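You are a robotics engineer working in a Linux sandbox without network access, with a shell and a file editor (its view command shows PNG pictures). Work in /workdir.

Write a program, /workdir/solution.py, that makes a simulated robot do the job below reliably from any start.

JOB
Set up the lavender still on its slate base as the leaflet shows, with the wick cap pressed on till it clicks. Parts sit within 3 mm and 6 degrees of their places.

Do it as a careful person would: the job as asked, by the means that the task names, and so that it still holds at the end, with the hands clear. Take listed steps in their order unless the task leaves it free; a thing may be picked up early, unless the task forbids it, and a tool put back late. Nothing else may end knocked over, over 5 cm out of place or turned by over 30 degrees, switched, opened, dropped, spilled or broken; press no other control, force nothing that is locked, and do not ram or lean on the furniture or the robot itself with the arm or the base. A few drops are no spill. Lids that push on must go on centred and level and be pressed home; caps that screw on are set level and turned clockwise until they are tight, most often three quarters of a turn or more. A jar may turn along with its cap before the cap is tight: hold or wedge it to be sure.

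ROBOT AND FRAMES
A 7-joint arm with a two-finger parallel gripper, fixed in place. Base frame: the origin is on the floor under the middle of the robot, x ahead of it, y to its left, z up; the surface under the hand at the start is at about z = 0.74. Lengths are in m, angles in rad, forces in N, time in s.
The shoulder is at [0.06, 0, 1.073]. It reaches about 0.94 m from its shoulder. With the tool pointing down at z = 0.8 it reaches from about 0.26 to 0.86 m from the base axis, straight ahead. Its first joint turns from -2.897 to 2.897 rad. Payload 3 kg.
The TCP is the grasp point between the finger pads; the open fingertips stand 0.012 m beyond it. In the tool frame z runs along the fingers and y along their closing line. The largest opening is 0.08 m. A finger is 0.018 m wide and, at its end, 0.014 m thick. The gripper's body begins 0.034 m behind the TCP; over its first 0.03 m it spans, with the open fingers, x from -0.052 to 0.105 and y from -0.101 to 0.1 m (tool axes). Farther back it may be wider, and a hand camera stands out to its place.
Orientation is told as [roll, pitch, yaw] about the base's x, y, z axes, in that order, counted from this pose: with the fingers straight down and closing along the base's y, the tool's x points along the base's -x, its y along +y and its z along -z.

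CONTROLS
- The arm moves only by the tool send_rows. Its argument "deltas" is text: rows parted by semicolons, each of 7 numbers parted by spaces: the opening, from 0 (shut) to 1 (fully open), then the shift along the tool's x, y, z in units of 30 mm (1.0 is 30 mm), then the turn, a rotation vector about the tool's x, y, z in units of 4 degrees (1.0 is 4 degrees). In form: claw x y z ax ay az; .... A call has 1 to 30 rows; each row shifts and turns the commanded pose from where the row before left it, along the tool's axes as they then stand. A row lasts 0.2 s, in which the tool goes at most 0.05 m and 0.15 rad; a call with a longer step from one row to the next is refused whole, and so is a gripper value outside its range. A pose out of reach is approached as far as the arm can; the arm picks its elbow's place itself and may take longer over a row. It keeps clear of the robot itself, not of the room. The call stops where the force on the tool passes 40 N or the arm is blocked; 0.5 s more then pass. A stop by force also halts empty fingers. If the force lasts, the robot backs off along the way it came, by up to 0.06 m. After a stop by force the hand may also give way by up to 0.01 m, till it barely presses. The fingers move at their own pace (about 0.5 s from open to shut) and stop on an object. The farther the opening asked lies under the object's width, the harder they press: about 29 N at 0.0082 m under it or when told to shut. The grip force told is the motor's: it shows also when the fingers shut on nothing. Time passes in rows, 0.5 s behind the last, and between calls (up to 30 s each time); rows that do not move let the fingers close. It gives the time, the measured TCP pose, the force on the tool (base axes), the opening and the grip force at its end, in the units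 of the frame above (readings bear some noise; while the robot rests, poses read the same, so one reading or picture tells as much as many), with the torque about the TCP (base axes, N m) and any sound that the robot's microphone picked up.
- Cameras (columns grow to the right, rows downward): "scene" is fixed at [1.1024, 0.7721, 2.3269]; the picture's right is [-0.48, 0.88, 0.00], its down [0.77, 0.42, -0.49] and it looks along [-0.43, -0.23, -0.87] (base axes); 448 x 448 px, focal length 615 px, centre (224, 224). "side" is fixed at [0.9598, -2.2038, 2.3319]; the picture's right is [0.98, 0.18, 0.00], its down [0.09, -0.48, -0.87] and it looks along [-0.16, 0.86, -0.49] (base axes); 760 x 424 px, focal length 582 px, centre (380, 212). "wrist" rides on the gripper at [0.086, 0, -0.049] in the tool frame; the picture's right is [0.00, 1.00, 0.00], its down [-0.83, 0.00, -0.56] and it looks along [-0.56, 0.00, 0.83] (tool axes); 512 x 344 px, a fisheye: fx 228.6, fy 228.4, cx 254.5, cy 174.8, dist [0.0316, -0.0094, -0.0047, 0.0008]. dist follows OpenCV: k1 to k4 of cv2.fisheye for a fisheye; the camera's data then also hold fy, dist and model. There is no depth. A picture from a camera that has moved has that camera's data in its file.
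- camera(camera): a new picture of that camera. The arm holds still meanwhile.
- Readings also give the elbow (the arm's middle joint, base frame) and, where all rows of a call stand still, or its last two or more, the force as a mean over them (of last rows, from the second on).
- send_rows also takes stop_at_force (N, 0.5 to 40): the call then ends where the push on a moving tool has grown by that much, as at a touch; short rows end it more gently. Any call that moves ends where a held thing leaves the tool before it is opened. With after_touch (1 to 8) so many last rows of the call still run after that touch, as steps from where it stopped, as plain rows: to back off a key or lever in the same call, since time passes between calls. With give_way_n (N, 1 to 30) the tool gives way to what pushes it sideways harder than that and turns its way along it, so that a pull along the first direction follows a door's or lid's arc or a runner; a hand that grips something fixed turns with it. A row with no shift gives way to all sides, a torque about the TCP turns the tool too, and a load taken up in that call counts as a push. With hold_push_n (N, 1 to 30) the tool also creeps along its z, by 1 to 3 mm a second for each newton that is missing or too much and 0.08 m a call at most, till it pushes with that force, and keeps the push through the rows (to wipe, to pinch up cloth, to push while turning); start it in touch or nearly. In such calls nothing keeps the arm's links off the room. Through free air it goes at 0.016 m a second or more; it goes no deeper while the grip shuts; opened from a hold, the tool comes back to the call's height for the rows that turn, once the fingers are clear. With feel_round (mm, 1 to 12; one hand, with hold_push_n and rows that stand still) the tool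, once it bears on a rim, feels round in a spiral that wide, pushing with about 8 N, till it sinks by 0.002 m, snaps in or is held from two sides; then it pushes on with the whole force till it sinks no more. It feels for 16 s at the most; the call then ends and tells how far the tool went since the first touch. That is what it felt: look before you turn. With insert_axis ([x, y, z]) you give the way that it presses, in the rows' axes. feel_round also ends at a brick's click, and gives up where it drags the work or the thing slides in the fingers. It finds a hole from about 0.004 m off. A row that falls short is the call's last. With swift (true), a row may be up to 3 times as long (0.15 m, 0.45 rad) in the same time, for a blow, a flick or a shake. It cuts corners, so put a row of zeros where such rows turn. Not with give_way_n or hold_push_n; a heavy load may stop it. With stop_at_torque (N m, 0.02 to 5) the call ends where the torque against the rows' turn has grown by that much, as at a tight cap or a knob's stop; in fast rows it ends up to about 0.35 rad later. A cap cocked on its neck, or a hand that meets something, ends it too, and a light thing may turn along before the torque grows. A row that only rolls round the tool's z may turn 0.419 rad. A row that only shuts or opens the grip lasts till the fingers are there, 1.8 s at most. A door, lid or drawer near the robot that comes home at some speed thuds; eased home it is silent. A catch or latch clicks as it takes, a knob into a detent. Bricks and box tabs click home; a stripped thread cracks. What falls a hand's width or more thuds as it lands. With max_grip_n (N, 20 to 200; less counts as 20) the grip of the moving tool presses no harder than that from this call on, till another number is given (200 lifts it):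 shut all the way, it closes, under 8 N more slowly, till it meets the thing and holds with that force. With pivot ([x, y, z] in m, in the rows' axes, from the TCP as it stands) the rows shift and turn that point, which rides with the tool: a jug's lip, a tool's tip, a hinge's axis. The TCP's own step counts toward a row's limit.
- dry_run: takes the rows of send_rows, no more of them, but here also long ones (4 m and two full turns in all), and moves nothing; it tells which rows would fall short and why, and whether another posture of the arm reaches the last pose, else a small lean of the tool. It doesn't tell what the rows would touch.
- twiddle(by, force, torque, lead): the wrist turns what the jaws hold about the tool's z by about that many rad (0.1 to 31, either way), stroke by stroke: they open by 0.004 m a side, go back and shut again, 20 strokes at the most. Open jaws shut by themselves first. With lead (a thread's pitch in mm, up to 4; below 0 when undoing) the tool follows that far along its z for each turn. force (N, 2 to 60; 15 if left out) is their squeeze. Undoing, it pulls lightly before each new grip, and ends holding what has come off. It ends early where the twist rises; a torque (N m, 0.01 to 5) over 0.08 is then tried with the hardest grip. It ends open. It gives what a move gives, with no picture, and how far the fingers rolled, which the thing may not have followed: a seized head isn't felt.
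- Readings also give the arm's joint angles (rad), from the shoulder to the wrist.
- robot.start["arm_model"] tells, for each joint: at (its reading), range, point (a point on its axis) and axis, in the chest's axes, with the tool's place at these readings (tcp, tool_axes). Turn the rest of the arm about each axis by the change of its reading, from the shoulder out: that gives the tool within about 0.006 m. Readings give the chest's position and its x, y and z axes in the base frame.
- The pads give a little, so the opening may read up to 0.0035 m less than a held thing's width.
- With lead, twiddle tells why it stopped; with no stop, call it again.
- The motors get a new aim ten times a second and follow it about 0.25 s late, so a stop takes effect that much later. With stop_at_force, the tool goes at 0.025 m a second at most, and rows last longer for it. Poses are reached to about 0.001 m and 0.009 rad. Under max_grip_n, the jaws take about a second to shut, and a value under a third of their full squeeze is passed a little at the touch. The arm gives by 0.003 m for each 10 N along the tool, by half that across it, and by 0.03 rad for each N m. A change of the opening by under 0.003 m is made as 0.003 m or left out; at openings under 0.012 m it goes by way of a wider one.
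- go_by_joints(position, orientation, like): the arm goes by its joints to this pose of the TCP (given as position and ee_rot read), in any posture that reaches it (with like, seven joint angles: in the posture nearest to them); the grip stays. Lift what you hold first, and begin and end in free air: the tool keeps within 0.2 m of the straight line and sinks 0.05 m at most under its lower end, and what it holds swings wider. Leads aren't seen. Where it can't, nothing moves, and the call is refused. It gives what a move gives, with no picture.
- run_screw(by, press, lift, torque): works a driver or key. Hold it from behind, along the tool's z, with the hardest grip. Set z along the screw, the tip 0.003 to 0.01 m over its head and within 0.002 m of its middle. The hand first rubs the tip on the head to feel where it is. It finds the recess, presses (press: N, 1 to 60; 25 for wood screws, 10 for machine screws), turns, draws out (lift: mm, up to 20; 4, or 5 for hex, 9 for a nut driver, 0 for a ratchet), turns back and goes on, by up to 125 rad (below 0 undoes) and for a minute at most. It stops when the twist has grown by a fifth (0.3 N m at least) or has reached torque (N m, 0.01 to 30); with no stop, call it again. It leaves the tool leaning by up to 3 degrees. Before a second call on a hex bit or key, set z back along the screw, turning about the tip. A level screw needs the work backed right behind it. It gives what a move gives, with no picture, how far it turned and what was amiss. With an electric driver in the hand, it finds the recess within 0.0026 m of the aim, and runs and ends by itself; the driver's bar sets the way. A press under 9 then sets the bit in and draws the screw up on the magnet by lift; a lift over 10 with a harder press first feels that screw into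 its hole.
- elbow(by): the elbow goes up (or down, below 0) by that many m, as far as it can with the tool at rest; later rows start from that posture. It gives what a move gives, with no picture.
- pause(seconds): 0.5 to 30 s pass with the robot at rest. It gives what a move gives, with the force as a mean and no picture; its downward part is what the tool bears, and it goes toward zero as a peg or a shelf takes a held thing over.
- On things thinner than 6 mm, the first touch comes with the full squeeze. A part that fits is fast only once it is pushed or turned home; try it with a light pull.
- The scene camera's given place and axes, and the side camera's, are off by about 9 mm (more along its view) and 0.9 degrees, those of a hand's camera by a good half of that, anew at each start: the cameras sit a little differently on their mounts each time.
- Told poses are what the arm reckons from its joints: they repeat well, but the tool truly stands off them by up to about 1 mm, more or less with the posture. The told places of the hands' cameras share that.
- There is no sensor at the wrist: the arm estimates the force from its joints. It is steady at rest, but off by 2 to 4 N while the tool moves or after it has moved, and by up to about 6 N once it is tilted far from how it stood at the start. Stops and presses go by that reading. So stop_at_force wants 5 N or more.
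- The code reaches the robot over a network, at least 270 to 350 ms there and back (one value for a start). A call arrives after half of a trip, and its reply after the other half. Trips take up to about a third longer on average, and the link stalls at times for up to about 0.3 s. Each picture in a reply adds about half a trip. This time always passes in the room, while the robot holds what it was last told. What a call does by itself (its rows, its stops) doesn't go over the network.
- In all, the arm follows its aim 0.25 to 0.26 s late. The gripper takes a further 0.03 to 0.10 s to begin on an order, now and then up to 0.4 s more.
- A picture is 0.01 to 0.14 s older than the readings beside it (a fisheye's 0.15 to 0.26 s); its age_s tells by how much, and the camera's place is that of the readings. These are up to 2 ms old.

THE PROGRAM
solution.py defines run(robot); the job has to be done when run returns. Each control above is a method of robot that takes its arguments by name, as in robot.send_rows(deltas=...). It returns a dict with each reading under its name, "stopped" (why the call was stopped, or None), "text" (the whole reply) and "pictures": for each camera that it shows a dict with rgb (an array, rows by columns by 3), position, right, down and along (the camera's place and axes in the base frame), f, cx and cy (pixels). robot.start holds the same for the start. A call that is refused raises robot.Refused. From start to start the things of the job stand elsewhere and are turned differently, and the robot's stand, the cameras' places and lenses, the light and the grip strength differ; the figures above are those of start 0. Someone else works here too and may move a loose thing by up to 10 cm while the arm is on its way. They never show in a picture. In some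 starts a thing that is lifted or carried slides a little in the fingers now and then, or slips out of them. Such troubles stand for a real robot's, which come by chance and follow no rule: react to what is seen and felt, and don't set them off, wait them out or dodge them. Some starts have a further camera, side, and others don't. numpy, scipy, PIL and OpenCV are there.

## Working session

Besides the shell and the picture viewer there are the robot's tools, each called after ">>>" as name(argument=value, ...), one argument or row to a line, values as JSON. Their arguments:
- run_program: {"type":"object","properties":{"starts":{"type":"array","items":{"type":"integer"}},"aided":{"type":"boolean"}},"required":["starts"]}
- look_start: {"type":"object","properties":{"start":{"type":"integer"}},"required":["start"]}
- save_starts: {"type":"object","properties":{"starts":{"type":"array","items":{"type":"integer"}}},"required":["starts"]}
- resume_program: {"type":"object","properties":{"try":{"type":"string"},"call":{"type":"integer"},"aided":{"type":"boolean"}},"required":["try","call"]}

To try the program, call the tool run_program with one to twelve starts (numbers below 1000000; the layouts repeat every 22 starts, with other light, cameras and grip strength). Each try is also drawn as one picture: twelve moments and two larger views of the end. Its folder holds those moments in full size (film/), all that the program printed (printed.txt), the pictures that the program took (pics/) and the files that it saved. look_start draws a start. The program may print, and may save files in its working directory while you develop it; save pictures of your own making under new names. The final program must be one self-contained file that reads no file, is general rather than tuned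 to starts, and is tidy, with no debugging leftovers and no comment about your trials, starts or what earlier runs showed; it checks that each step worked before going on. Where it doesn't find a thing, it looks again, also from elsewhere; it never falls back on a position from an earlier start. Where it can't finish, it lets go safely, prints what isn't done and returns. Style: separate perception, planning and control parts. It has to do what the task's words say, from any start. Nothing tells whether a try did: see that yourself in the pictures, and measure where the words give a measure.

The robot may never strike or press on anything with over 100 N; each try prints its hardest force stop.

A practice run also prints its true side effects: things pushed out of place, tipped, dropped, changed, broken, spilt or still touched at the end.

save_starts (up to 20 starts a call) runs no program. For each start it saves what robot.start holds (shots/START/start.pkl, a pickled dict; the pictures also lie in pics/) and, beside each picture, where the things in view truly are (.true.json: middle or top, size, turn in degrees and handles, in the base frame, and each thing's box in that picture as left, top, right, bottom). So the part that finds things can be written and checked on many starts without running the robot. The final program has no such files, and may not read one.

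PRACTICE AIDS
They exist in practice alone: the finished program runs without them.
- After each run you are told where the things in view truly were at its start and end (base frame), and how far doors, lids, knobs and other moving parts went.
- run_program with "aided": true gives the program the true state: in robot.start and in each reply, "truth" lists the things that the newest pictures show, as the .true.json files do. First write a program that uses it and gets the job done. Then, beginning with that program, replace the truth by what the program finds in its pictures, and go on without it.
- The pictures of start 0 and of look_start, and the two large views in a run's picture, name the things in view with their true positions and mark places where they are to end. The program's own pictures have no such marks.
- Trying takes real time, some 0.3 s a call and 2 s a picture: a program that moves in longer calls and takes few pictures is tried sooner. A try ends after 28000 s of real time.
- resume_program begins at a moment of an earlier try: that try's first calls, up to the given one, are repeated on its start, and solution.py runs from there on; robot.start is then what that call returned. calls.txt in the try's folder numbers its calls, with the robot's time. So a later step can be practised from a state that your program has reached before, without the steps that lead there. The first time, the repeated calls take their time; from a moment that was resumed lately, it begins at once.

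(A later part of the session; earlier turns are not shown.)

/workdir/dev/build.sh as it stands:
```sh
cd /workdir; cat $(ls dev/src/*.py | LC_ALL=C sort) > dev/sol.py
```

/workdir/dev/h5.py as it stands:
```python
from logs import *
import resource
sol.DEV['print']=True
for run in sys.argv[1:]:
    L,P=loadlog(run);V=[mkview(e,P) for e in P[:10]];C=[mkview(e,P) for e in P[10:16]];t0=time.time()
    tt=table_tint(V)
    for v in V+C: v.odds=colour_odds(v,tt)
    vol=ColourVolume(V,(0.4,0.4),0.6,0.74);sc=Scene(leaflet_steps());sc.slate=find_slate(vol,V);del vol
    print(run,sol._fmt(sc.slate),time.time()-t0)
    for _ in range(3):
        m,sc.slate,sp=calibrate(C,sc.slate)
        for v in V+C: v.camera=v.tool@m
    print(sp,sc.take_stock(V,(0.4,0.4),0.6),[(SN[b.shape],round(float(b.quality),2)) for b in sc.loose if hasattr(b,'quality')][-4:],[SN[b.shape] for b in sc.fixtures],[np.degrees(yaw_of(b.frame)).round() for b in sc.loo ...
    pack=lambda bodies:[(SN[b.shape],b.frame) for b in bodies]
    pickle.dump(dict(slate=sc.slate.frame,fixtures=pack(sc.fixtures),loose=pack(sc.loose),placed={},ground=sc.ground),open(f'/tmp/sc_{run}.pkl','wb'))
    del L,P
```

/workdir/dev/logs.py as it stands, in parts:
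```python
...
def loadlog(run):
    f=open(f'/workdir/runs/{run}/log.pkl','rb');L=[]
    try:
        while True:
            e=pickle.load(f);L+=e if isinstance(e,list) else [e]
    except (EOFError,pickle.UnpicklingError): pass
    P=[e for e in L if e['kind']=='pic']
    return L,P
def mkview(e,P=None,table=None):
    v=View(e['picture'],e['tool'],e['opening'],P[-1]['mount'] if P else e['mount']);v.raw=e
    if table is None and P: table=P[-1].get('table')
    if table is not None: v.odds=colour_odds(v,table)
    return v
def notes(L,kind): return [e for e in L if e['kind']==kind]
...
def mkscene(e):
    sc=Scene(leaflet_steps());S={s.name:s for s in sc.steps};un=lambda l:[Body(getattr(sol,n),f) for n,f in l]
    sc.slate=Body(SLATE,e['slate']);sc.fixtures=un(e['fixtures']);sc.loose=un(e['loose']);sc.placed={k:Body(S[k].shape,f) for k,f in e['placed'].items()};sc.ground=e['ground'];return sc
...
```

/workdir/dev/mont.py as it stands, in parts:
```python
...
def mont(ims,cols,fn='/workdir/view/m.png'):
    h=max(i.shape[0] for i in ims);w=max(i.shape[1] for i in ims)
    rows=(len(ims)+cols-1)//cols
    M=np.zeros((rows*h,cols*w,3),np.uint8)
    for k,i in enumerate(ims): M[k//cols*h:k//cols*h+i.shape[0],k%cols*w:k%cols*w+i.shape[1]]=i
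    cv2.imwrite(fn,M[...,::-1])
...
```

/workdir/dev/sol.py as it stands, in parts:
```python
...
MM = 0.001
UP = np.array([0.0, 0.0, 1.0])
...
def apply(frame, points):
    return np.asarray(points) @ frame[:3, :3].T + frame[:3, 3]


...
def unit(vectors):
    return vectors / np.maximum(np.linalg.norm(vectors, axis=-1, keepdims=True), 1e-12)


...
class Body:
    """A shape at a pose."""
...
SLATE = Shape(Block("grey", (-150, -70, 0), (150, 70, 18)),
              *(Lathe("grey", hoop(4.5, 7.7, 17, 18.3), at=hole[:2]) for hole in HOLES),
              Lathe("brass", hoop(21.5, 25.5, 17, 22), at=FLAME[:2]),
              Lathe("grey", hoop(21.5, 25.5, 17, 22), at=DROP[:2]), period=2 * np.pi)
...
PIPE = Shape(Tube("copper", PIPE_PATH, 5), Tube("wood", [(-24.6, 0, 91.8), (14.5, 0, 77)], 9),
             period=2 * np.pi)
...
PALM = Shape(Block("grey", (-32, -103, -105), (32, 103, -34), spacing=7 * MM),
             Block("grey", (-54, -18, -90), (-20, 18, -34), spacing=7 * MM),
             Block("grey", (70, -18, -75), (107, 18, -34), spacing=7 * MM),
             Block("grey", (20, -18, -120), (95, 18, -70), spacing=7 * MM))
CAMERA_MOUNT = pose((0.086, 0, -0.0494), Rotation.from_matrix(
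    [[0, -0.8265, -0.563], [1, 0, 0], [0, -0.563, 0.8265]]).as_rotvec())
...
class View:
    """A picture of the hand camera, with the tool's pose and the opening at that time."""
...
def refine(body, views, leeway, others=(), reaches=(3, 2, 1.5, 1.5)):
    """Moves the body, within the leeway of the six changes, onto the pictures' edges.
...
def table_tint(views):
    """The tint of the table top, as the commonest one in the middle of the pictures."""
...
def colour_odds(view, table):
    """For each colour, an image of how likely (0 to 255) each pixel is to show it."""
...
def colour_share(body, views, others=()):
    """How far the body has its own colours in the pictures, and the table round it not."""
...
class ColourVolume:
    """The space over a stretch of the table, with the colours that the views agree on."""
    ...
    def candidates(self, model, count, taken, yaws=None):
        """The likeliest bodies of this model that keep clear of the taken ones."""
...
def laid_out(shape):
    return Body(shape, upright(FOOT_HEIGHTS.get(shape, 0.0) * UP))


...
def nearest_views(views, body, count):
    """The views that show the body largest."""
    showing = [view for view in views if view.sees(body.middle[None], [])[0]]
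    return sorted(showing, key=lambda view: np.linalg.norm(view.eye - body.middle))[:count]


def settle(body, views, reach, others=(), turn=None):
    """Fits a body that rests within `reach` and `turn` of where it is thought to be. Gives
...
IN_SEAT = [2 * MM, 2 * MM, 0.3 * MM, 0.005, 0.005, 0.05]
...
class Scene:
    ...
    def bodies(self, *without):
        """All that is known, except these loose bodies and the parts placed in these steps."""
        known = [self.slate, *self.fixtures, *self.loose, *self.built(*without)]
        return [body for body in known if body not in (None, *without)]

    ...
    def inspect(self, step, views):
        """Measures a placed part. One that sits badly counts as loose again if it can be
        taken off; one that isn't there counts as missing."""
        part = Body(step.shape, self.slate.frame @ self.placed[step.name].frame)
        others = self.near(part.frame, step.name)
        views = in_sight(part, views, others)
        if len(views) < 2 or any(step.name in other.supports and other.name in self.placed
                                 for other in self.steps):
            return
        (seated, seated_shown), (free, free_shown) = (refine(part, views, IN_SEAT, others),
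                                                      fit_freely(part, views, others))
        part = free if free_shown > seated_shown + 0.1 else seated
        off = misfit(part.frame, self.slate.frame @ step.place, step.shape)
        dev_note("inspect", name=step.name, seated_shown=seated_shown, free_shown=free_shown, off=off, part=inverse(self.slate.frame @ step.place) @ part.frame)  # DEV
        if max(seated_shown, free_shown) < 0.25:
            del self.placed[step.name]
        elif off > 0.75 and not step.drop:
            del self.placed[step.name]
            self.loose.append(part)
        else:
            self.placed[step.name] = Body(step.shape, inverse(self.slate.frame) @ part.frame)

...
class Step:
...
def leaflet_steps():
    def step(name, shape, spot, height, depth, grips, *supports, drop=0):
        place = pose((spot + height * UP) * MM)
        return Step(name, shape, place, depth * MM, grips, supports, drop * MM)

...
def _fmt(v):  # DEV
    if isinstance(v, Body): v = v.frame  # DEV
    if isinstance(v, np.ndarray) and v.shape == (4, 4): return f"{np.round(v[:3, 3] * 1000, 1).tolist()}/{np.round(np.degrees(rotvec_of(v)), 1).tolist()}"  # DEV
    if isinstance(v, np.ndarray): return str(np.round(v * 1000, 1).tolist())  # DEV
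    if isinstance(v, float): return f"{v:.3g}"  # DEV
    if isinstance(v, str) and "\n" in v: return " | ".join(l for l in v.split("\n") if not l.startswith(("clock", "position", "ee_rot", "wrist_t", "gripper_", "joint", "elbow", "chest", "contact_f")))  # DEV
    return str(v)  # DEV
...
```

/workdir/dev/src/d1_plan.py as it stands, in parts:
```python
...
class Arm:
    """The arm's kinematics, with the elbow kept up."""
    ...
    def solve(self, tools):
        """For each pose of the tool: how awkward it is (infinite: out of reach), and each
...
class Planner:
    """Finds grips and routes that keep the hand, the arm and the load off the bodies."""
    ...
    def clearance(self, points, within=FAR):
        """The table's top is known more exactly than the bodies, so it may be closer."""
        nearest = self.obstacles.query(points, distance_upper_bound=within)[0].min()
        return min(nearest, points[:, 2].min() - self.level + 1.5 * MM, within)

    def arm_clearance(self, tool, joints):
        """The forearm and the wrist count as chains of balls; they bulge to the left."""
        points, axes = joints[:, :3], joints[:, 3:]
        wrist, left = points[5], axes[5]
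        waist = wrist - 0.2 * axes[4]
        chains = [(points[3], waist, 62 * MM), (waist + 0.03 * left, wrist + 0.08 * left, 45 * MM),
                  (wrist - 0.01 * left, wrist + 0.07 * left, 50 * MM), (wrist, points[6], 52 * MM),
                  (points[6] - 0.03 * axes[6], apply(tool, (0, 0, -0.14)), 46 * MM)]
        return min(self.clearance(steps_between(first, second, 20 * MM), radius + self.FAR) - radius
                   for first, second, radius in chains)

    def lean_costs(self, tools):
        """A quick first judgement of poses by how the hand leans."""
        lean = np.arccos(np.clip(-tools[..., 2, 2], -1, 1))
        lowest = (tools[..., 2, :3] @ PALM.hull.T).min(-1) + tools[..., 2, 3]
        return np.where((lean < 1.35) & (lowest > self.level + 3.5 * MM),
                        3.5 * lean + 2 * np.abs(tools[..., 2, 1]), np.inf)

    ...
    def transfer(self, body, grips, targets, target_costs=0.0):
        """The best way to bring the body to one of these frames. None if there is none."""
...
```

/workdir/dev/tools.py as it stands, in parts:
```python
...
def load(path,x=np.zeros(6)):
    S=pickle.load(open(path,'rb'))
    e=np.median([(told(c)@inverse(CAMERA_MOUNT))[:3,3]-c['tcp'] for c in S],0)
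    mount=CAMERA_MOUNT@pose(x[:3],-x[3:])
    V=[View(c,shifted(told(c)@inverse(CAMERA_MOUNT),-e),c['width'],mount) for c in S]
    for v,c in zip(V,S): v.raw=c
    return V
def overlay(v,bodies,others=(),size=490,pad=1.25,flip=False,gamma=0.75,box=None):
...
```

```bash
cd /workdir/dev; python - <<'E'
import re
p='src/d1_plan.py';s=open(p).read()
old=s[s.index('    def arm_clearance'):s.index('    def lean_costs')]
new='''    def cylinder_clearance(self, first, second, radius):
        middle, axis = (first + second) / 2, unit(second - first)
        half = np.linalg.norm(second - first) / 2
        near = self.obstacles.query_ball_point(middle, np.hypot(half, radius) + self.FAR)
        points = self.obstacles.data[near] - middle
        beyond = [np.abs(points @ axis) - half, np.linalg.norm(np.cross(points, axis), axis=1) - radius]
        lowest = min(first[2], second[2]) - radius * np.linalg.norm(axis[:2])
        return np.hypot(*np.maximum(beyond, 0)).min(initial=min(self.FAR, lowest - self.level))

    def arm_clearance(self, tool, joints):
        """The forearm and the wrist count as cylinders; they bulge to the left."""
        points, axes = joints[:, :3], joints[:, 3:]
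        wrist, left = points[5], axes[5]
        waist = wrist - 0.2 * axes[4]
        top, crossing, flange = apply(tool, np.outer((-0.29, -0.21, -0.10), UP))
        cylinders = [(points[3], waist, 62 * MM), (waist + 0.03 * left, wrist + 0.08 * left, 48 * MM),
                     (wrist - 0.046 * left, wrist + 0.125 * left, 54 * MM),
                     (wrist, crossing, 50 * MM), (top, flange, 47 * MM)]
        return min(self.cylinder_clearance(*cylinder) for cylinder in cylinders)

'''
s=s.replace(old,new);open(p,'w').write(s)
E
sh build.sh; python h5.py 010_start4 008_start1 2>&1 | tail -8
cat > k4.py <<'E'
from logs import *
st=pickle.load(open('/workdir/shots/0/start.pkl','rb'));arm=Arm(st)
RUNS=sorted([f[8:-4] for f in glob.glob('/tmp/sc_*.pkl') if f[8:-4] not in('010_start3','010_start5')],key=lambda r:int(r[9:]))
for run in RUNS:
    sc=mkscene(pickle.load(open(f'/tmp/sc_{run}.pkl','rb')))
    pipe=[b for b in sc.loose if b.shape is PIPE][0];sc.loose=[pipe];step=sc.steps[-1]
    sc.placed={s.name:Body(s.shape,s.place) for s in sc.steps[:-1]}
    pl=Planner(arm,sc.level,sc.bodies(pipe));t0=time.time()
    tr=pl.transfer(pipe,step.grips,(sc.slate.frame@step.place)[None])
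    lean=lambda t:np.degrees(np.arccos(-t[2,2]))
    if tr is None: print(run,pipe.middle,'NONE');continue
    tool=tr.tool(pipe);aw,J=arm.solve([tool]);s_=tr.target@tr.grip.tool
    print(run,pipe.middle,f'r {np.linalg.norm(pipe.middle[:2]):.2f} cost {tr.cost:.2f} lean {lean(tool):.0f} {lean(s_):.0f} at {tr.grip.tool[0,3]*1000:.0f} aw {aw[0]:.2f} arm {pl.arm_clearance(tool,J[0])*1000:.0f} palm {pl.clearance(apply(tool,PALM.cloud))*1000:.0f} t {time.time()-t0:.1f}')
E
python k4.py
```

```text
010_start4 [440.6, 436.9, 740.0]/[0.0, 0.0, -36.3] 8.802926301956177
scene placed 0 missing [] 
0.10165310082749188 True [('LEG', 0.7), ('LEG', 0.63), ('BEAKER', 0.62), ('COIL', 0.61)] ['LEAFLET', 'STAND', 'RACK'] [np.float64(71.0), np.float64(42.0)] 54.411564111709595 463
008_start1 [401.0, 514.8, 740.0]/[0.0, 0.0, 99.0] 10.17258071899414
scene placed 0 missing [] 
0.1301579996215338 True [('BUCKET', 0.71), ('LEG', 0.7), ('LEG', 0.66), ('COIL', 0.59)] ['LEAFLET', 'STAND', 'RACK'] [np.float64(115.0), np.float64(108.0)] 64.56786155700684 507
012_start0 [0.4  0.79 0.81] r 0.88 cost 4.45 lean 22 22 at -5 aw 0.65 arm 30 palm 30 t 4.6
008_start1 [0.23 0.75 0.81] r 0.78 cost 4.69 lean 32 32 at -5 aw 0.34 arm 30 palm 30 t 6.4
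013_start2 [0.36 0.8  0.81] r 0.87 cost 4.77 lean 7 7 at 47 aw 0.65 arm 30 palm 30 t 4.7
012_start3 [0.3  0.77 0.81] r 0.83 cost 1.69 lean 7 7 at -5 aw 0.22 arm 30 palm 30 t 0.3
010_start4 [0.42 0.83 0.81] r 0.92 cost 8.77 lean 39 39 at 4 aw 1.55 arm 30 palm 30 t 19.2
012_start5 [0.45 0.82 0.81] r 0.93 cost 8.24 lean 34 34 at 31 aw 1.28 arm 19 palm 19 t 16.0
012_start6 [0.44 0.83 0.81] r 0.94 cost 9.76 lean 40 40 at 31 aw 1.28 arm 6 palm 30 t 23.5
013_start7 [0.35 0.74 0.81] r 0.81 cost 0.24 lean 0 0 at -5 aw 0.20 arm 30 palm 30 t 0.1
013_start8 [0.23 0.76 0.81] r 0.79 cost 2.90 lean 11 11 at -5 aw 0.01 arm 30 palm 30 t 1.7
013_start9 [0.36 0.84 0.81] r 0.92 cost 9.71 lean 39 39 at -5 aw 1.42 arm 8 palm 30 t 22.9
012_start10 [0.4  0.79 0.81] r 0.88 cost 4.57 lean 22 22 at -5 aw 0.24 arm 30 palm 30 t 4.4
012_start11 [0.39 0.84 0.81] r 0.93 cost 9.13 lean 37 37 at -14 aw 1.79 arm 30 palm 21 t 22.1
010_start12 [0.27 0.82 0.81] r 0.86 cost 4.44 lean 11 11 at 31 aw 0.39 arm 30 palm 30 t 4.5
013_start13 [0.45 0.64 0.81] r 0.78 cost 0.06 lean 0 0 at -5 aw 0.00 arm 30 palm 30 t 0.0
013_start14 [0.36 0.79 0.81] r 0.87 cost 3.56 lean 17 17 at -5 aw 0.39 arm 30 palm 30 t 2.6
013_start15 [0.29 0.76 0.81] r 0.82 cost 0.76 lean nan 0 at 4 aw 0.43 arm 30 palm 30 t 0.1
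013_start16 [0.39 0.76 0.81] r 0.86 cost 3.39 lean 15 15 at -5 aw 0.13 arm 30 palm 30 t 2.4
013_start17 [0.48 0.75 0.81] r 0.89 cost 8.25 lean 32 32 at -5 aw 1.83 arm 30 palm 30 t 20.4
013_start18 [0.31 0.74 0.81] r 0.80 cost 0.11 lean 0 0 at -5 aw 0.07 arm 30 palm 30 t 0.0
013_start19 [0.3  0.82 0.81] r 0.88 cost 5.46 lean 22 22 at -5 aw 0.74 arm 30 palm 30 t 7.3/workdir/dev/k4.py:10: RuntimeWarning: invalid value encountered in arccos
  lean=lambda t:np.degrees(np.arccos(-t[2,2]))
```

```bash
cd /workdir/runs; grep -l -i "slip" */printed.txt; for r in 012_* 011_*; do echo == $r; grep -n -i -B3 "slipped out" $r/log.txt | cut -c1-260; done; for r in 010_* 008_*; do echo == $r; grep -i -B2 -A1 "slip\|left the" $r/printed.txt | cut -c1-220 | head -12; done
```

```text
010_start11/printed.txt
012_start6/printed.txt
== 012_start0
== 012_start10
== 012_start11
== 012_start3
== 012_start5
== 012_start6
297-   pic 54 take 454MB
298-shut [flame ring] held=[-0.3, 47.5, 16.0]/[155.9, -89.9, -0.3] shown=0.618
299-   c227 t448.0 n9  p[0.3081, 0.6542, 0.8172] F[2.7, 3.1, 0.1] w0.0 g31.0 mean force: [2.25, 2.74, -0.04] | stopped in row 9: the held thing left the tool; the commanded pose is now the measured one
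300:trouble [flame ring] what=a part slipped out of the fingers tool=[308.1, 654.2, 817.2]/[105.7, -145.4, -0.3]
== 011_start0
== 011_start5
== 010_start10
== 010_start11
flame ring: the flame ring slipped out
boiler: the boiler slipped out
== 010_start12
== 010_start13
== 010_start2
== 010_start3
== 010_start4
== 010_start5
== 010_start6
== 010_start7
== 010_start8
== 010_start9
== 008_start0
== 008_start1
```

```bash
cd /workdir/runs; for r in 012_*; do echo == $r; cat $r/printed.txt | uniq -c | head -14; done; cat ../dev/i5.py | head -30
```

```text
== 012_start0
      1 The still is set up.
== 012_start10
      1 At the wick cap: the wick cap sits badly.
      2 At the flame ring: the flame ring won't go in.
      1 The still is set up.
== 012_start11
      1 At the beaker: a part isn't where it was.
      1 At the pipe: a part isn't where it was.
      1 Stopped: not to be found: pipe.
      1 Not done: pipe.
== 012_start3
      1 At the pipe: the pipe won't go in.
      1 At the pipe: the fingers didn't get hold of a part.
     20 At the pipe: there is no way to take the pipe.
      1 Not done: pipe.
== 012_start5
     42 At the wick cap: the wick cap didn't click.
      1 At the wick cap: the fingertips didn't meet the part where it should be.
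     12 At the wick cap: the wick cap didn't click.
      1 Not done: wick cap, leg 1, leg 2, leg 3, leg 4, leg 5, leg 6, flame ring, drop ring, boiler, bucket, column, coil, cartridge, head, pipe.
== 012_start6
      1 At the flame ring: a part slipped out of the fingers.
     21 At the pipe: the arm didn't get to where it was sent.
      1 Not done: pipe.
from i2 import *
D=pickle.load(open('/tmp/loads.pkl','rb'))
def lv(d,k): return local(mkview(d[k],[d]))
if __name__=='__main__':
  R={}
  for d in D:
    sh=S[d['step']].shape;load=Body(sh,d['held']);row=[]
    for k in ('shut','carry'):
        f,s=refine(load,[lv(d,k)],[2*MM,1*MM,2*MM,.02,.03,.03],reaches=(3,3,2,2,1.5,1.5))
        row+=[*((f.frame-load.frame)[:3,3]*1000),*np.degrees(rotvec_of(f.frame@inverse(load.frame))),s]
    R.setdefault(SN[sh],[]).append((d['run'][9:],row))
  np.set_printoptions(precision=1)
  for k,v in R.items():
    a=np.array([r for _,r in v]);print(k,len(a),'shut med',np.median(a[:,:6],0),'mad',np.median(abs(a[:,:6]-np.median(a[:,:6],0)),0)*1.5,'carry med',np.median(a[:,7:13],0),'mad',np.median(abs(a[:,7:13]-np.median(a[:,7:13],0)),0)*1.5,'diff',np.median(abs(a[:,7:13]-a[:,:6]),0)*1.5,f'{np.median(a[:,6]):.2f} {np.median(a[:,13]):.2f}')
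```

```bash
cd /workdir/dev; cat > k5.py <<'E'
from logs import *
Q={};M={};S={}
for run in ['011_start0','011_start5','012_start0','012_start3','012_start5','012_start6','012_start10','012_start11']:
    L,P=loadlog(run)
    for e in notes(L,'look'): Q.setdefault(e['step'][:3],[]).append(round(float(e['quality']),2))
    for e in notes(L,'measure')[:30]: M.setdefault(e['step'][:3],[]).append((round(float(e['shown']),2),round(float(e['misfit']),2)))
    for e in notes(L,'slate'): S.setdefault(e['step'][:3],[]).append(round(float(e['shown']),2))
for k in Q: print(k,'look',sorted(Q[k])[:8],'meas shown',sorted(m[0] for m in M.get(k,[]))[:4],'misfit',sorted(set(m[1] for m in M.get(k,[])))[-4:],'slate',sorted(S.get(k,[]))[:2])
L,P=loadlog('013_start16');V=[View(e['picture'],e['tool'],e['opening'],CAMERA_MOUNT) for e in P[:10]];tt=table_tint(V)
for v in V: v.odds=colour_odds(v,tt)
vol=ColourVolume(V,(0.4,0.4),0.6,0.74)
for b in vol.candidates(laid_out(SLATE),5,[]):
    f,q=settle(b,nearest_views(V,b,2),16*MM);print(sol._fmt(b),sol._fmt(f),q)
    t0=time.time();f,q=settle(b,nearest_views(V,b,2),48*MM,turn=.15);print('   ',sol._fmt(f),q,time.time()-t0)
E
python k5.py
```

```text
car look [0.33, 0.34, 0.6, 0.61, 0.62, 0.63, 0.64, 0.65] meas shown [0.52, 0.68, 0.73, 0.79] misfit [0.48, 0.53, 0.69, 0.75] slate [0.93, 0.94]
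bur look [0.76, 0.78, 0.79, 0.85, 0.86, 0.87] meas shown [0.74, 0.74, 0.75, 0.81] misfit [0.21, 0.24, 0.25, 0.37] slate [0.89, 0.91]
bea look [0.0, 0.81, 0.83, 0.85, 0.85, 0.86, 0.88] meas shown [0.83, 0.85, 0.9, 0.9] misfit [0.14, 0.16, 0.19, 0.36] slate [0.92, 0.93]
wic look [0.42, 0.53, 0.54, 0.6, 0.7, 0.73, 0.81] meas shown [0.78, 0.8, 0.81, 0.82] misfit [0.44, 0.51, 0.56, 0.82] slate [0.73, 0.8]
leg look [0.63, 0.72, 0.73, 0.8, 0.8, 0.81, 0.82, 0.82] meas shown [0.69, 0.74, 0.75, 0.76] misfit [0.38, 0.39, 0.47, 0.61] slate [0.84, 0.85]
fla look [0.74, 0.76, 0.81, 0.81, 0.82, 0.82, 0.86, 0.87] meas shown [0.8, 0.84, 0.84, 0.86] misfit [0.14, 0.2, 0.22, 0.29] slate [0.79, 0.79]
dro look [0.67, 0.68, 0.74, 0.78, 0.8, 0.89] meas shown [0.78, 0.8, 0.81, 0.86] misfit [0.1, 0.12, 0.13, 0.24] slate [0.82, 0.83]
boi look [0.74, 0.75, 0.76, 0.76, 0.81] meas shown [0.7, 0.74, 0.77, 0.79] misfit [0.06, 0.14, 0.15, 0.16] slate [0.83, 0.92]
buc look [0.51, 0.58, 0.63, 0.64, 0.69] meas shown [0.81, 0.81, 0.86, 0.88] misfit [0.22, 0.32, 0.35, 0.4] slate [0.72, 0.73]
col look [0.63, 0.65, 0.66, 0.7, 0.73] meas shown [0.71, 0.76, 0.78, 0.79] misfit [0.1, 0.11, 0.15, 0.17] slate [0.93, 0.97]
coi look [0.42, 0.43, 0.45, 0.56, 0.56, 0.6, 0.6, 0.61] meas shown [0.48, 0.54, 0.55, 0.56] misfit [0.22, 0.32, 0.45, 0.57] slate [0.85, 0.89]
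hea look [0.41, 0.45, 0.48, 0.79, 0.8, 0.81, 0.82, 0.85] meas shown [0.62, 0.66, 0.69, 0.72] misfit [0.28, 0.32, 0.4, 0.41] slate [0.94, 0.94]
pip look [0.16, 0.36, 0.65, 0.67, 0.74] meas shown [0.81, 0.85] misfit [0.2, 0.38] slate [0.9, 0.94]
[504.0, 528.0, 740.0]/[0.0, 0.0, 49.8] [508.7, 526.1, 740.0]/[0.0, 0.0, 45.5] 0.5419120785610907
    [540.4, 558.6, 740.0]/[0.0, 0.0, 45.6] 0.8289387194232763 0.4550144672393799
[472.0, 500.0, 740.0]/[0.0, 0.0, 47.1] [468.8, 485.6, 740.0]/[0.0, 0.0, 45.4] 0.5104385051782134
    [495.9, 513.0, 740.0]/[0.0, 0.0, 45.5] 0.4863923086598864 0.47127461433410645
[520.0, 604.0, 740.0]/[0.0, 0.0, 30.5] [515.5, 587.8, 740.0]/[0.0, 0.0, 37.7] 0.24253483372269796
    [537.5, 561.8, 740.0]/[0.0, 0.0, 40.0] 0.42782050212096473 0.42892909049987793
[492.0, 552.0, 740.0]/[0.0, 0.0, 69.2] [508.5, 555.9, 740.0]/[0.0, 0.0, 60.5] 0.24832590574505997
    [516.9, 570.2, 740.0]/[0.0, 0.0, 60.5] 0.3037325352718373 0.4830000400543213
[472.0, 576.0, 740.0]/[0.0, 0.0, -11.1] [467.7, 559.2, 740.0]/[0.0, 0.0, -3.9] 0.2021064866082222
    [472.0, 617.6, 740.0]/[0.0, 0.0, -15.1] 0.18503052177646598 0.4716677665710449
```

```bash
cd /workdir/dev; cat > k6.py <<'E'
from logs import *
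S={s.name:s for s in leaflet_steps()};ims=[]
for run in ['011_start0','011_start5','012_start0','012_start3','012_start5','012_start6','012_start10','012_start11']:
    L,P=loadlog(run);last=None
    for e in L:
        if e['kind']=='pic': last=e
        if e['kind']=='look' and e['quality']<0.5 and len(ims)<12:
            v=mkview(last,P);b=Body(S[e['step']].shape,e['body']);cs=colour_share(b,[v])
            print(run,e['step'],f"q {e['quality']:.2f} share {cs:.2f} shown {refine(b,[v],IN_SEAT)[1]:.2f}")
            ims.append(lab(overlay(v,[b],size=260,pad=1.6),f"{run[9:]} {e['step']}"))
mont(ims,4)
E
python k6.py
```

```text
Traceback (most recent call last):
  File "/workdir/dev/k6.py", line 8, in <module>
    v=mkview(last,P);b=Body(S[e['step']].shape,e['body']);cs=colour_share(b,[v])
                                               ~^^^^^^^^
KeyError: 'body'
```

View /workdir/view/m.png

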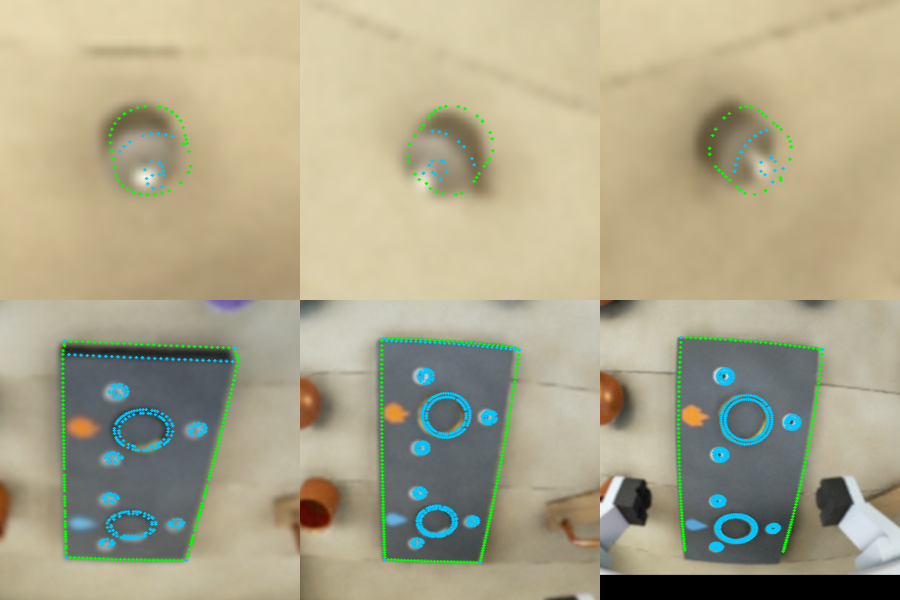

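```bash
cd /workdir/dev; sed -i "s/'011_start0','011_start5',//" k6.py; python k6.py
```

```text
012_start3 pipe q 0.36 share 0.33 shown 0.65
012_start3 head q 0.41 share 0.36 shown 0.69
012_start3 coil q 0.43 share 0.62 shown 0.51
012_start3 coil q 0.45 share 0.64 shown 0.53
012_start3 coil q 0.42 share 0.66 shown 0.44
012_start6 head q 0.48 share 0.43 shown 0.72
012_start6 head q 0.45 share 0.35 shown 0.77
012_start10 wick cap q 0.42 share 0.23 shown 0.86
012_start11 beaker q 0.00 share 0.00 shown 0.26
012_start11 pipe q 0.16 share 0.16 shown 0.57
```

View /workdir/view/m.png

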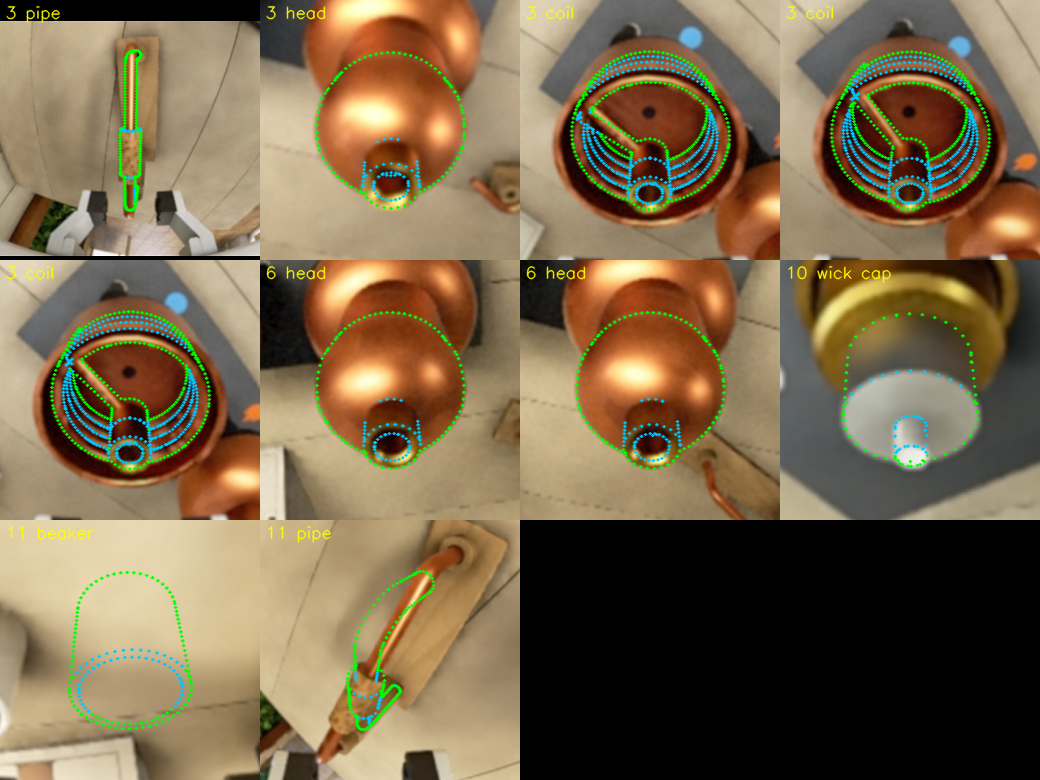

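```bash
cd /workdir/runs; for r in 012_start0 012_start3 012_start6 012_start10 012_start11; do echo == $r; grep -E "^inspect" $r/log.txt | sed -e 's/seated_shown/s/; s/free_shown/f/' | awk '!seen[$0]++' | cut -c1-150 | head -16; done; grep -E "^(look|measure|trouble|load)" 012_start3/log.txt | grep -E "coil|head" | cut -c1-200
```

```text
== 012_start0
inspect [pipe] name=pipe s=0.823 f=0.845 off=0.289 part=[-0.2, 0.8, 0.3]/[-0.0, 0.0, -0.5]
== 012_start3
inspect [pipe] name=head s=0.693 f=0.736 off=0.463 part=[1.1, 0.8, 0.0]/[0.0, -0.0, 107.9]
inspect [pipe] name=coil s=0.529 f=0.582 off=0.446 part=[0.8, -1.0, -0.0]/[-0.0, 0.0, -0.5]
inspect [pipe] name=head s=0.7 f=0.684 off=0.775 part=[1.7, 1.5, 0.0]/[0.0, -0.0, 107.8]
inspect [pipe] name=head s=0.746 f=0.756 off=0.324 part=[-0.5, -0.8, 0.1]/[0.0, 0.0, 108.0]
inspect [pipe] name=coil s=0.63 f=0.581 off=0.256 part=[0.6, -0.5, -0.0]/[-0.0, 0.0, -1.4]
inspect [pipe] name=head s=0.695 f=0.749 off=0.316 part=[-0.4, -0.8, 0.2]/[-0.0, 0.0, 108.0]
inspect [pipe] name=coil s=0.591 f=0.58 off=0.283 part=[0.7, -0.3, -0.0]/[-0.0, -0.0, -1.7]
inspect [pipe] name=head s=0.735 f=0.767 off=0.277 part=[-0.3, -0.8, 0.2]/[-0.0, 0.0, 108.0]
inspect [pipe] name=coil s=0.601 f=0.578 off=0.417 part=[0.9, -0.2, -0.0]/[-0.0, -0.0, -2.5]
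inspect [pipe] name=head s=0.731 f=0.756 off=0.348 part=[-0.4, -1.0, 0.3]/[-0.0, 0.0, 108.0]
inspect [pipe] name=coil s=0.628 f=0.591 off=0.538 part=[0.8, -0.4, 0.0]/[-0.1, -0.0, -3.2]
inspect [pipe] name=head s=0.727 f=0.746 off=0.305 part=[-0.4, -0.7, 0.4]/[-0.0, 0.0, 108.0]
inspect [pipe] name=coil s=0.61 f=0.623 off=0.609 part=[0.9, -0.4, -0.0]/[-0.1, -0.0, -3.7]
inspect [pipe] name=head s=0.744 f=0.763 off=0.286 part=[-0.4, -0.7, 0.4]/[-0.0, 0.0, 108.0]
inspect [pipe] name=coil s=0.609 f=0.579 off=0.656 part=[0.7, -0.2, -0.0]/[-0.1, -0.1, -3.9]
inspect [pipe] name=head s=0.741 f=0.741 off=0.297 part=[-0.4, -0.7, 0.4]/[-0.0, 0.0, 108.0]
== 012_start6
inspect [flame ring] name=leg 5 s=0.889 f=0.89 off=0.084 part=[0.2, -0.1, 0.0]/[0.0, -0.0, 36.0]
inspect [flame ring] name=leg 4 s=0.948 f=0.959 off=0.339 part=[0.5, -0.9, 0.0]/[0.0, -0.0, 60.0]
inspect [flame ring] name=leg 3 s=0.906 f=0.928 off=0.28 part=[0.5, -0.7, 0.0]/[0.0, -0.0, 144.1]
inspect [flame ring] name=leg 2 s=0.815 f=0.811 off=0.0513 part=[-0.0, -0.1, 0.0]/[-0.0, 0.1, -168.0]
inspect [flame ring] name=leg 1 s=0.928 f=0.929 off=0.307 part=[-0.5, -0.8, 0.0]/[0.0, -0.0, 108.0]
inspect [flame ring] name=wick cap s=0.845 f=0.836 off=0.16 part=[0.0, -0.5, 0.1]/[0.0, 0.0, -132.0]
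inspect [flame ring] name=beaker s=0.765 f=0.765 off=0.325 part=[0.8, -0.5, 0.0]/[0.0, -0.0, 168.0]
inspect [pipe] name=head s=0.787 f=0.796 off=0.16 part=[-0.4, 0.2, 0.1]/[-0.0, 0.0, 108.0]
inspect [pipe] name=coil s=0.595 f=0.649 off=0.534 part=[1.3, -0.9, -0.1]/[-0.1, -0.0, -0.8]
inspect [pipe] name=head s=0.671 f=0.82 off=0.949 part=[1.9, -2.4, 0.6]/[-0.5, 1.2, 107.6]
inspect [pipe] name=coil s=0.628 f=0.604 off=0.694 part=[0.8, -2.0, -0.1]/[-0.1, -0.0, -1.0]
inspect [pipe] name=head s=0.603 f=0.771 off=1.17 part=[2.8, -2.2, 0.5]/[-0.1, -0.2, 83.7]
inspect [pipe] name=coil s=0.651 f=0.662 off=0.747 part=[1.2, -2.0, -0.1]/[-0.1, -0.0, -1.6]
== 012_start10
inspect [wick cap] name=wick cap s=0.877 f=0.908 off=0.954 part=[-2.8, 0.5, 0.1]/[-0.0, 0.0, 168.0]
inspect [wick cap] name=beaker s=0.863 f=0.893 off=0.436 part=[1.1, 0.7, 0.1]/[0.0, -0.0, -156.0]
inspect [wick cap] name=burner s=0.774 f=0.777 off=0.576 part=[-1.6, 0.7, 0.0]/[0.0, -0.0, -24.0]
inspect [flame ring] name=leg 6 s=0.858 f=0.885 off=0.156 part=[0.4, -0.1, 0.0]/[0.0, 0.0, 168.0]
inspect [flame ring] name=leg 5 s=0.852 f=0.884 off=0.131 part=[0.2, 0.4, 0.0]/[-0.0, 0.0, -144.0]
inspect [flame ring] name=leg 4 s=0.862 f=0.867 off=0.153 part=[0.4, 0.1, 0.0]/[0.0, -0.0, 120.0]
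inspect [flame ring] name=leg 3 s=0.864 f=0.892 off=0.0625 part=[-0.2, 0.1, 0.0]/[0.0, -0.0, 168.0]
inspect [flame ring] name=leg 2 s=0.919 f=0.935 off=0.0773 part=[-0.2, 0.0, 0.0]/[0.0, -0.0, -24.0]
inspect [flame ring] name=leg 1 s=0.876 f=0.93 off=0.0888 part=[0.1, -0.3, -0.0]/[0.0, -0.0, -36.0]
inspect [flame ring] name=wick cap s=0.902 f=0.888 off=0.28 part=[0.8, 0.0, 0.0]/[0.0, -0.0, 156.0]
inspect [flame ring] name=beaker s=0.859 f=0.905 off=0.431 part=[1.1, 0.7, 0.2]/[0.0, -0.1, -156.0]
inspect [flame ring] name=leg 6 s=0.862 f=0.912 off=0.149 part=[0.4, -0.2, 0.0]/[0.0, 0.0, 168.0]
inspect [flame ring] name=leg 5 s=0.87 f=0.907 off=0.15 part=[-0.0, 0.5, 0.0]/[-0.0, 0.0, -144.0]
inspect [flame ring] name=leg 4 s=0.848 f=0.868 off=0.105 part=[0.2, 0.2, 0.0]/[0.0, -0.0, 120.0]
inspect [flame ring] name=leg 3 s=0.877 f=0.911 off=0.211 part=[0.0, 0.6, 0.0]/[0.0, -0.0, 168.0]
inspect [flame ring] name=leg 2 s=0.925 f=0.917 off=0.205 part=[-0.6, 0.2, 0.0]/[0.0, -0.0, -24.1]
== 012_start11
inspect [beaker] name=burner s=0.782 f=0.711 off=0.449 part=[-0.4, 1.3, 0.1]/[-0.0, -0.0, 0.1]
inspect [pipe] name=coil s=0.714 f=0.725 off=0.308 part=[-0.4, 0.8, -0.0]/[0.0, -0.1, 0.8]
inspect [pipe] name=head s=0.741 f=0.774 off=0.238 part=[-0.7, -0.2, -0.0]/[-0.0, 0.0, 24.0]
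inspect [pipe] name=coil s=0.672 f=0.689 off=0.357 part=[0.2, 1.1, 0.0]/[0.0, -0.1, 0.5]
inspect [pipe] name=head s=0.781 f=0.783 off=0.235 part=[-0.7, -0.0, -0.0]/[0.0, -0.0, 23.9]
inspect [pipe] name=coil s=0.736 f=0.729 off=0.398 part=[0.1, 1.2, 0.0]/[0.0, -0.1, 0.5]
look [coil] body=[816.5, 185.9, 740.3]/[0.0, 0.0, -85.5] was=[817.3, 188.3, 740.3]/[0.0, 0.0, -57.6] quality=0.619 grip=[0.0, 0.0, 77.0]/[155.9, -90.0, 0.0] cost=0.115
look [coil] body=[815.7, 186.6, 740.3]/[0.0, 0.0, -84.7] was=[816.5, 185.9, 740.3]/[0.0, 0.0, -85.5] quality=0.598 grip=[0.0, 0.0, 77.0]/[155.9, -90.0, 0.0] cost=0.0839
load [coil] held=[-0.3, 0.0, 76.6]/[155.8, -90.0, 0.3] kept_shown=0.584 slid=[-0.6, -0.1, 2.2] shown=0.59
measure [coil] off=[1.3, -1.1, -0.0]/[-0.0, 0.0, 0.5] shown=0.54 misfit=0.569
look [head] body=[492.8, 125.3, 740.3]/[0.0, 0.0, 0.0] was=[492.7, 125.3, 740.3]/[0.0, 0.0, 0.0] quality=0.823 grip=[0.0, 0.0, 60.0]/[0.0, 180.0, 0.0] cost=0.903
load [head] held=[-0.7, 0.0, 60.2]/[-0.5, -179.9, -0.1] kept_shown=0.733 slid=[0.4, -0.0, 0.3] shown=0.621
measure [head] off=[0.0, -0.3, 0.0]/[0.0, 0.0, 108.0] shown=0.731 misfit=0.114
look [head] body=[382.9, 515.3, 922.4]/[0.0, -0.0, 60.1] was=[382.9, 515.4, 922.4]/[0.0, -0.0, 60.1] quality=0.411 grip=[0.0, 0.0, 60.0]/[0.0, 180.0, 0.0] cost=0.00282
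load [head] held=[-0.5, 0.0, 60.4]/[-0.0, 179.5, 0.2] kept_shown=0.271 slid=[0.1, -0.0, 7.3] shown=0.67
measure [head] off=[-0.2, -0.9, 0.0]/[0.0, -0.0, 108.0] shown=0.717 misfit=0.318
look [coil] body=[478.5, 406.2, 826.4]/[-0.3, -0.1, -39.0] was=[478.6, 407.6, 826.4]/[-0.3, -0.0, -52.2] quality=0.434 grip=[0.0, 0.0, 77.0]/[166.3, -68.9, 0.0] cost=0.0376
look [coil] body=[478.7, 406.7, 826.4]/[-0.3, -0.0, -45.0] was=[478.5, 406.2, 826.4]/[-0.3, -0.1, -39.0] quality=0.455 grip=[0.0, 0.0, 77.0]/[166.3, -68.9, 0.0] cost=0.0413
look [coil] body=[478.8, 406.4, 826.4]/[-0.3, -0.0, -44.6] was=[478.7, 406.7, 826.4]/[-0.3, -0.0, -45.0] quality=0.422 grip=[0.0, 0.0, 77.0]/[166.3, -68.9, 0.0] cost=0.0361
load [coil] held=[0.2, 0.0, 77.6]/[166.2, -68.9, 0.1] kept_shown=0.543 slid=[-0.0, 0.0, 0.7] shown=0.573
measure [coil] off=[1.3, -0.3, -0.0]/[-0.0, -0.0, -0.0] shown=0.558 misfit=0.45
```

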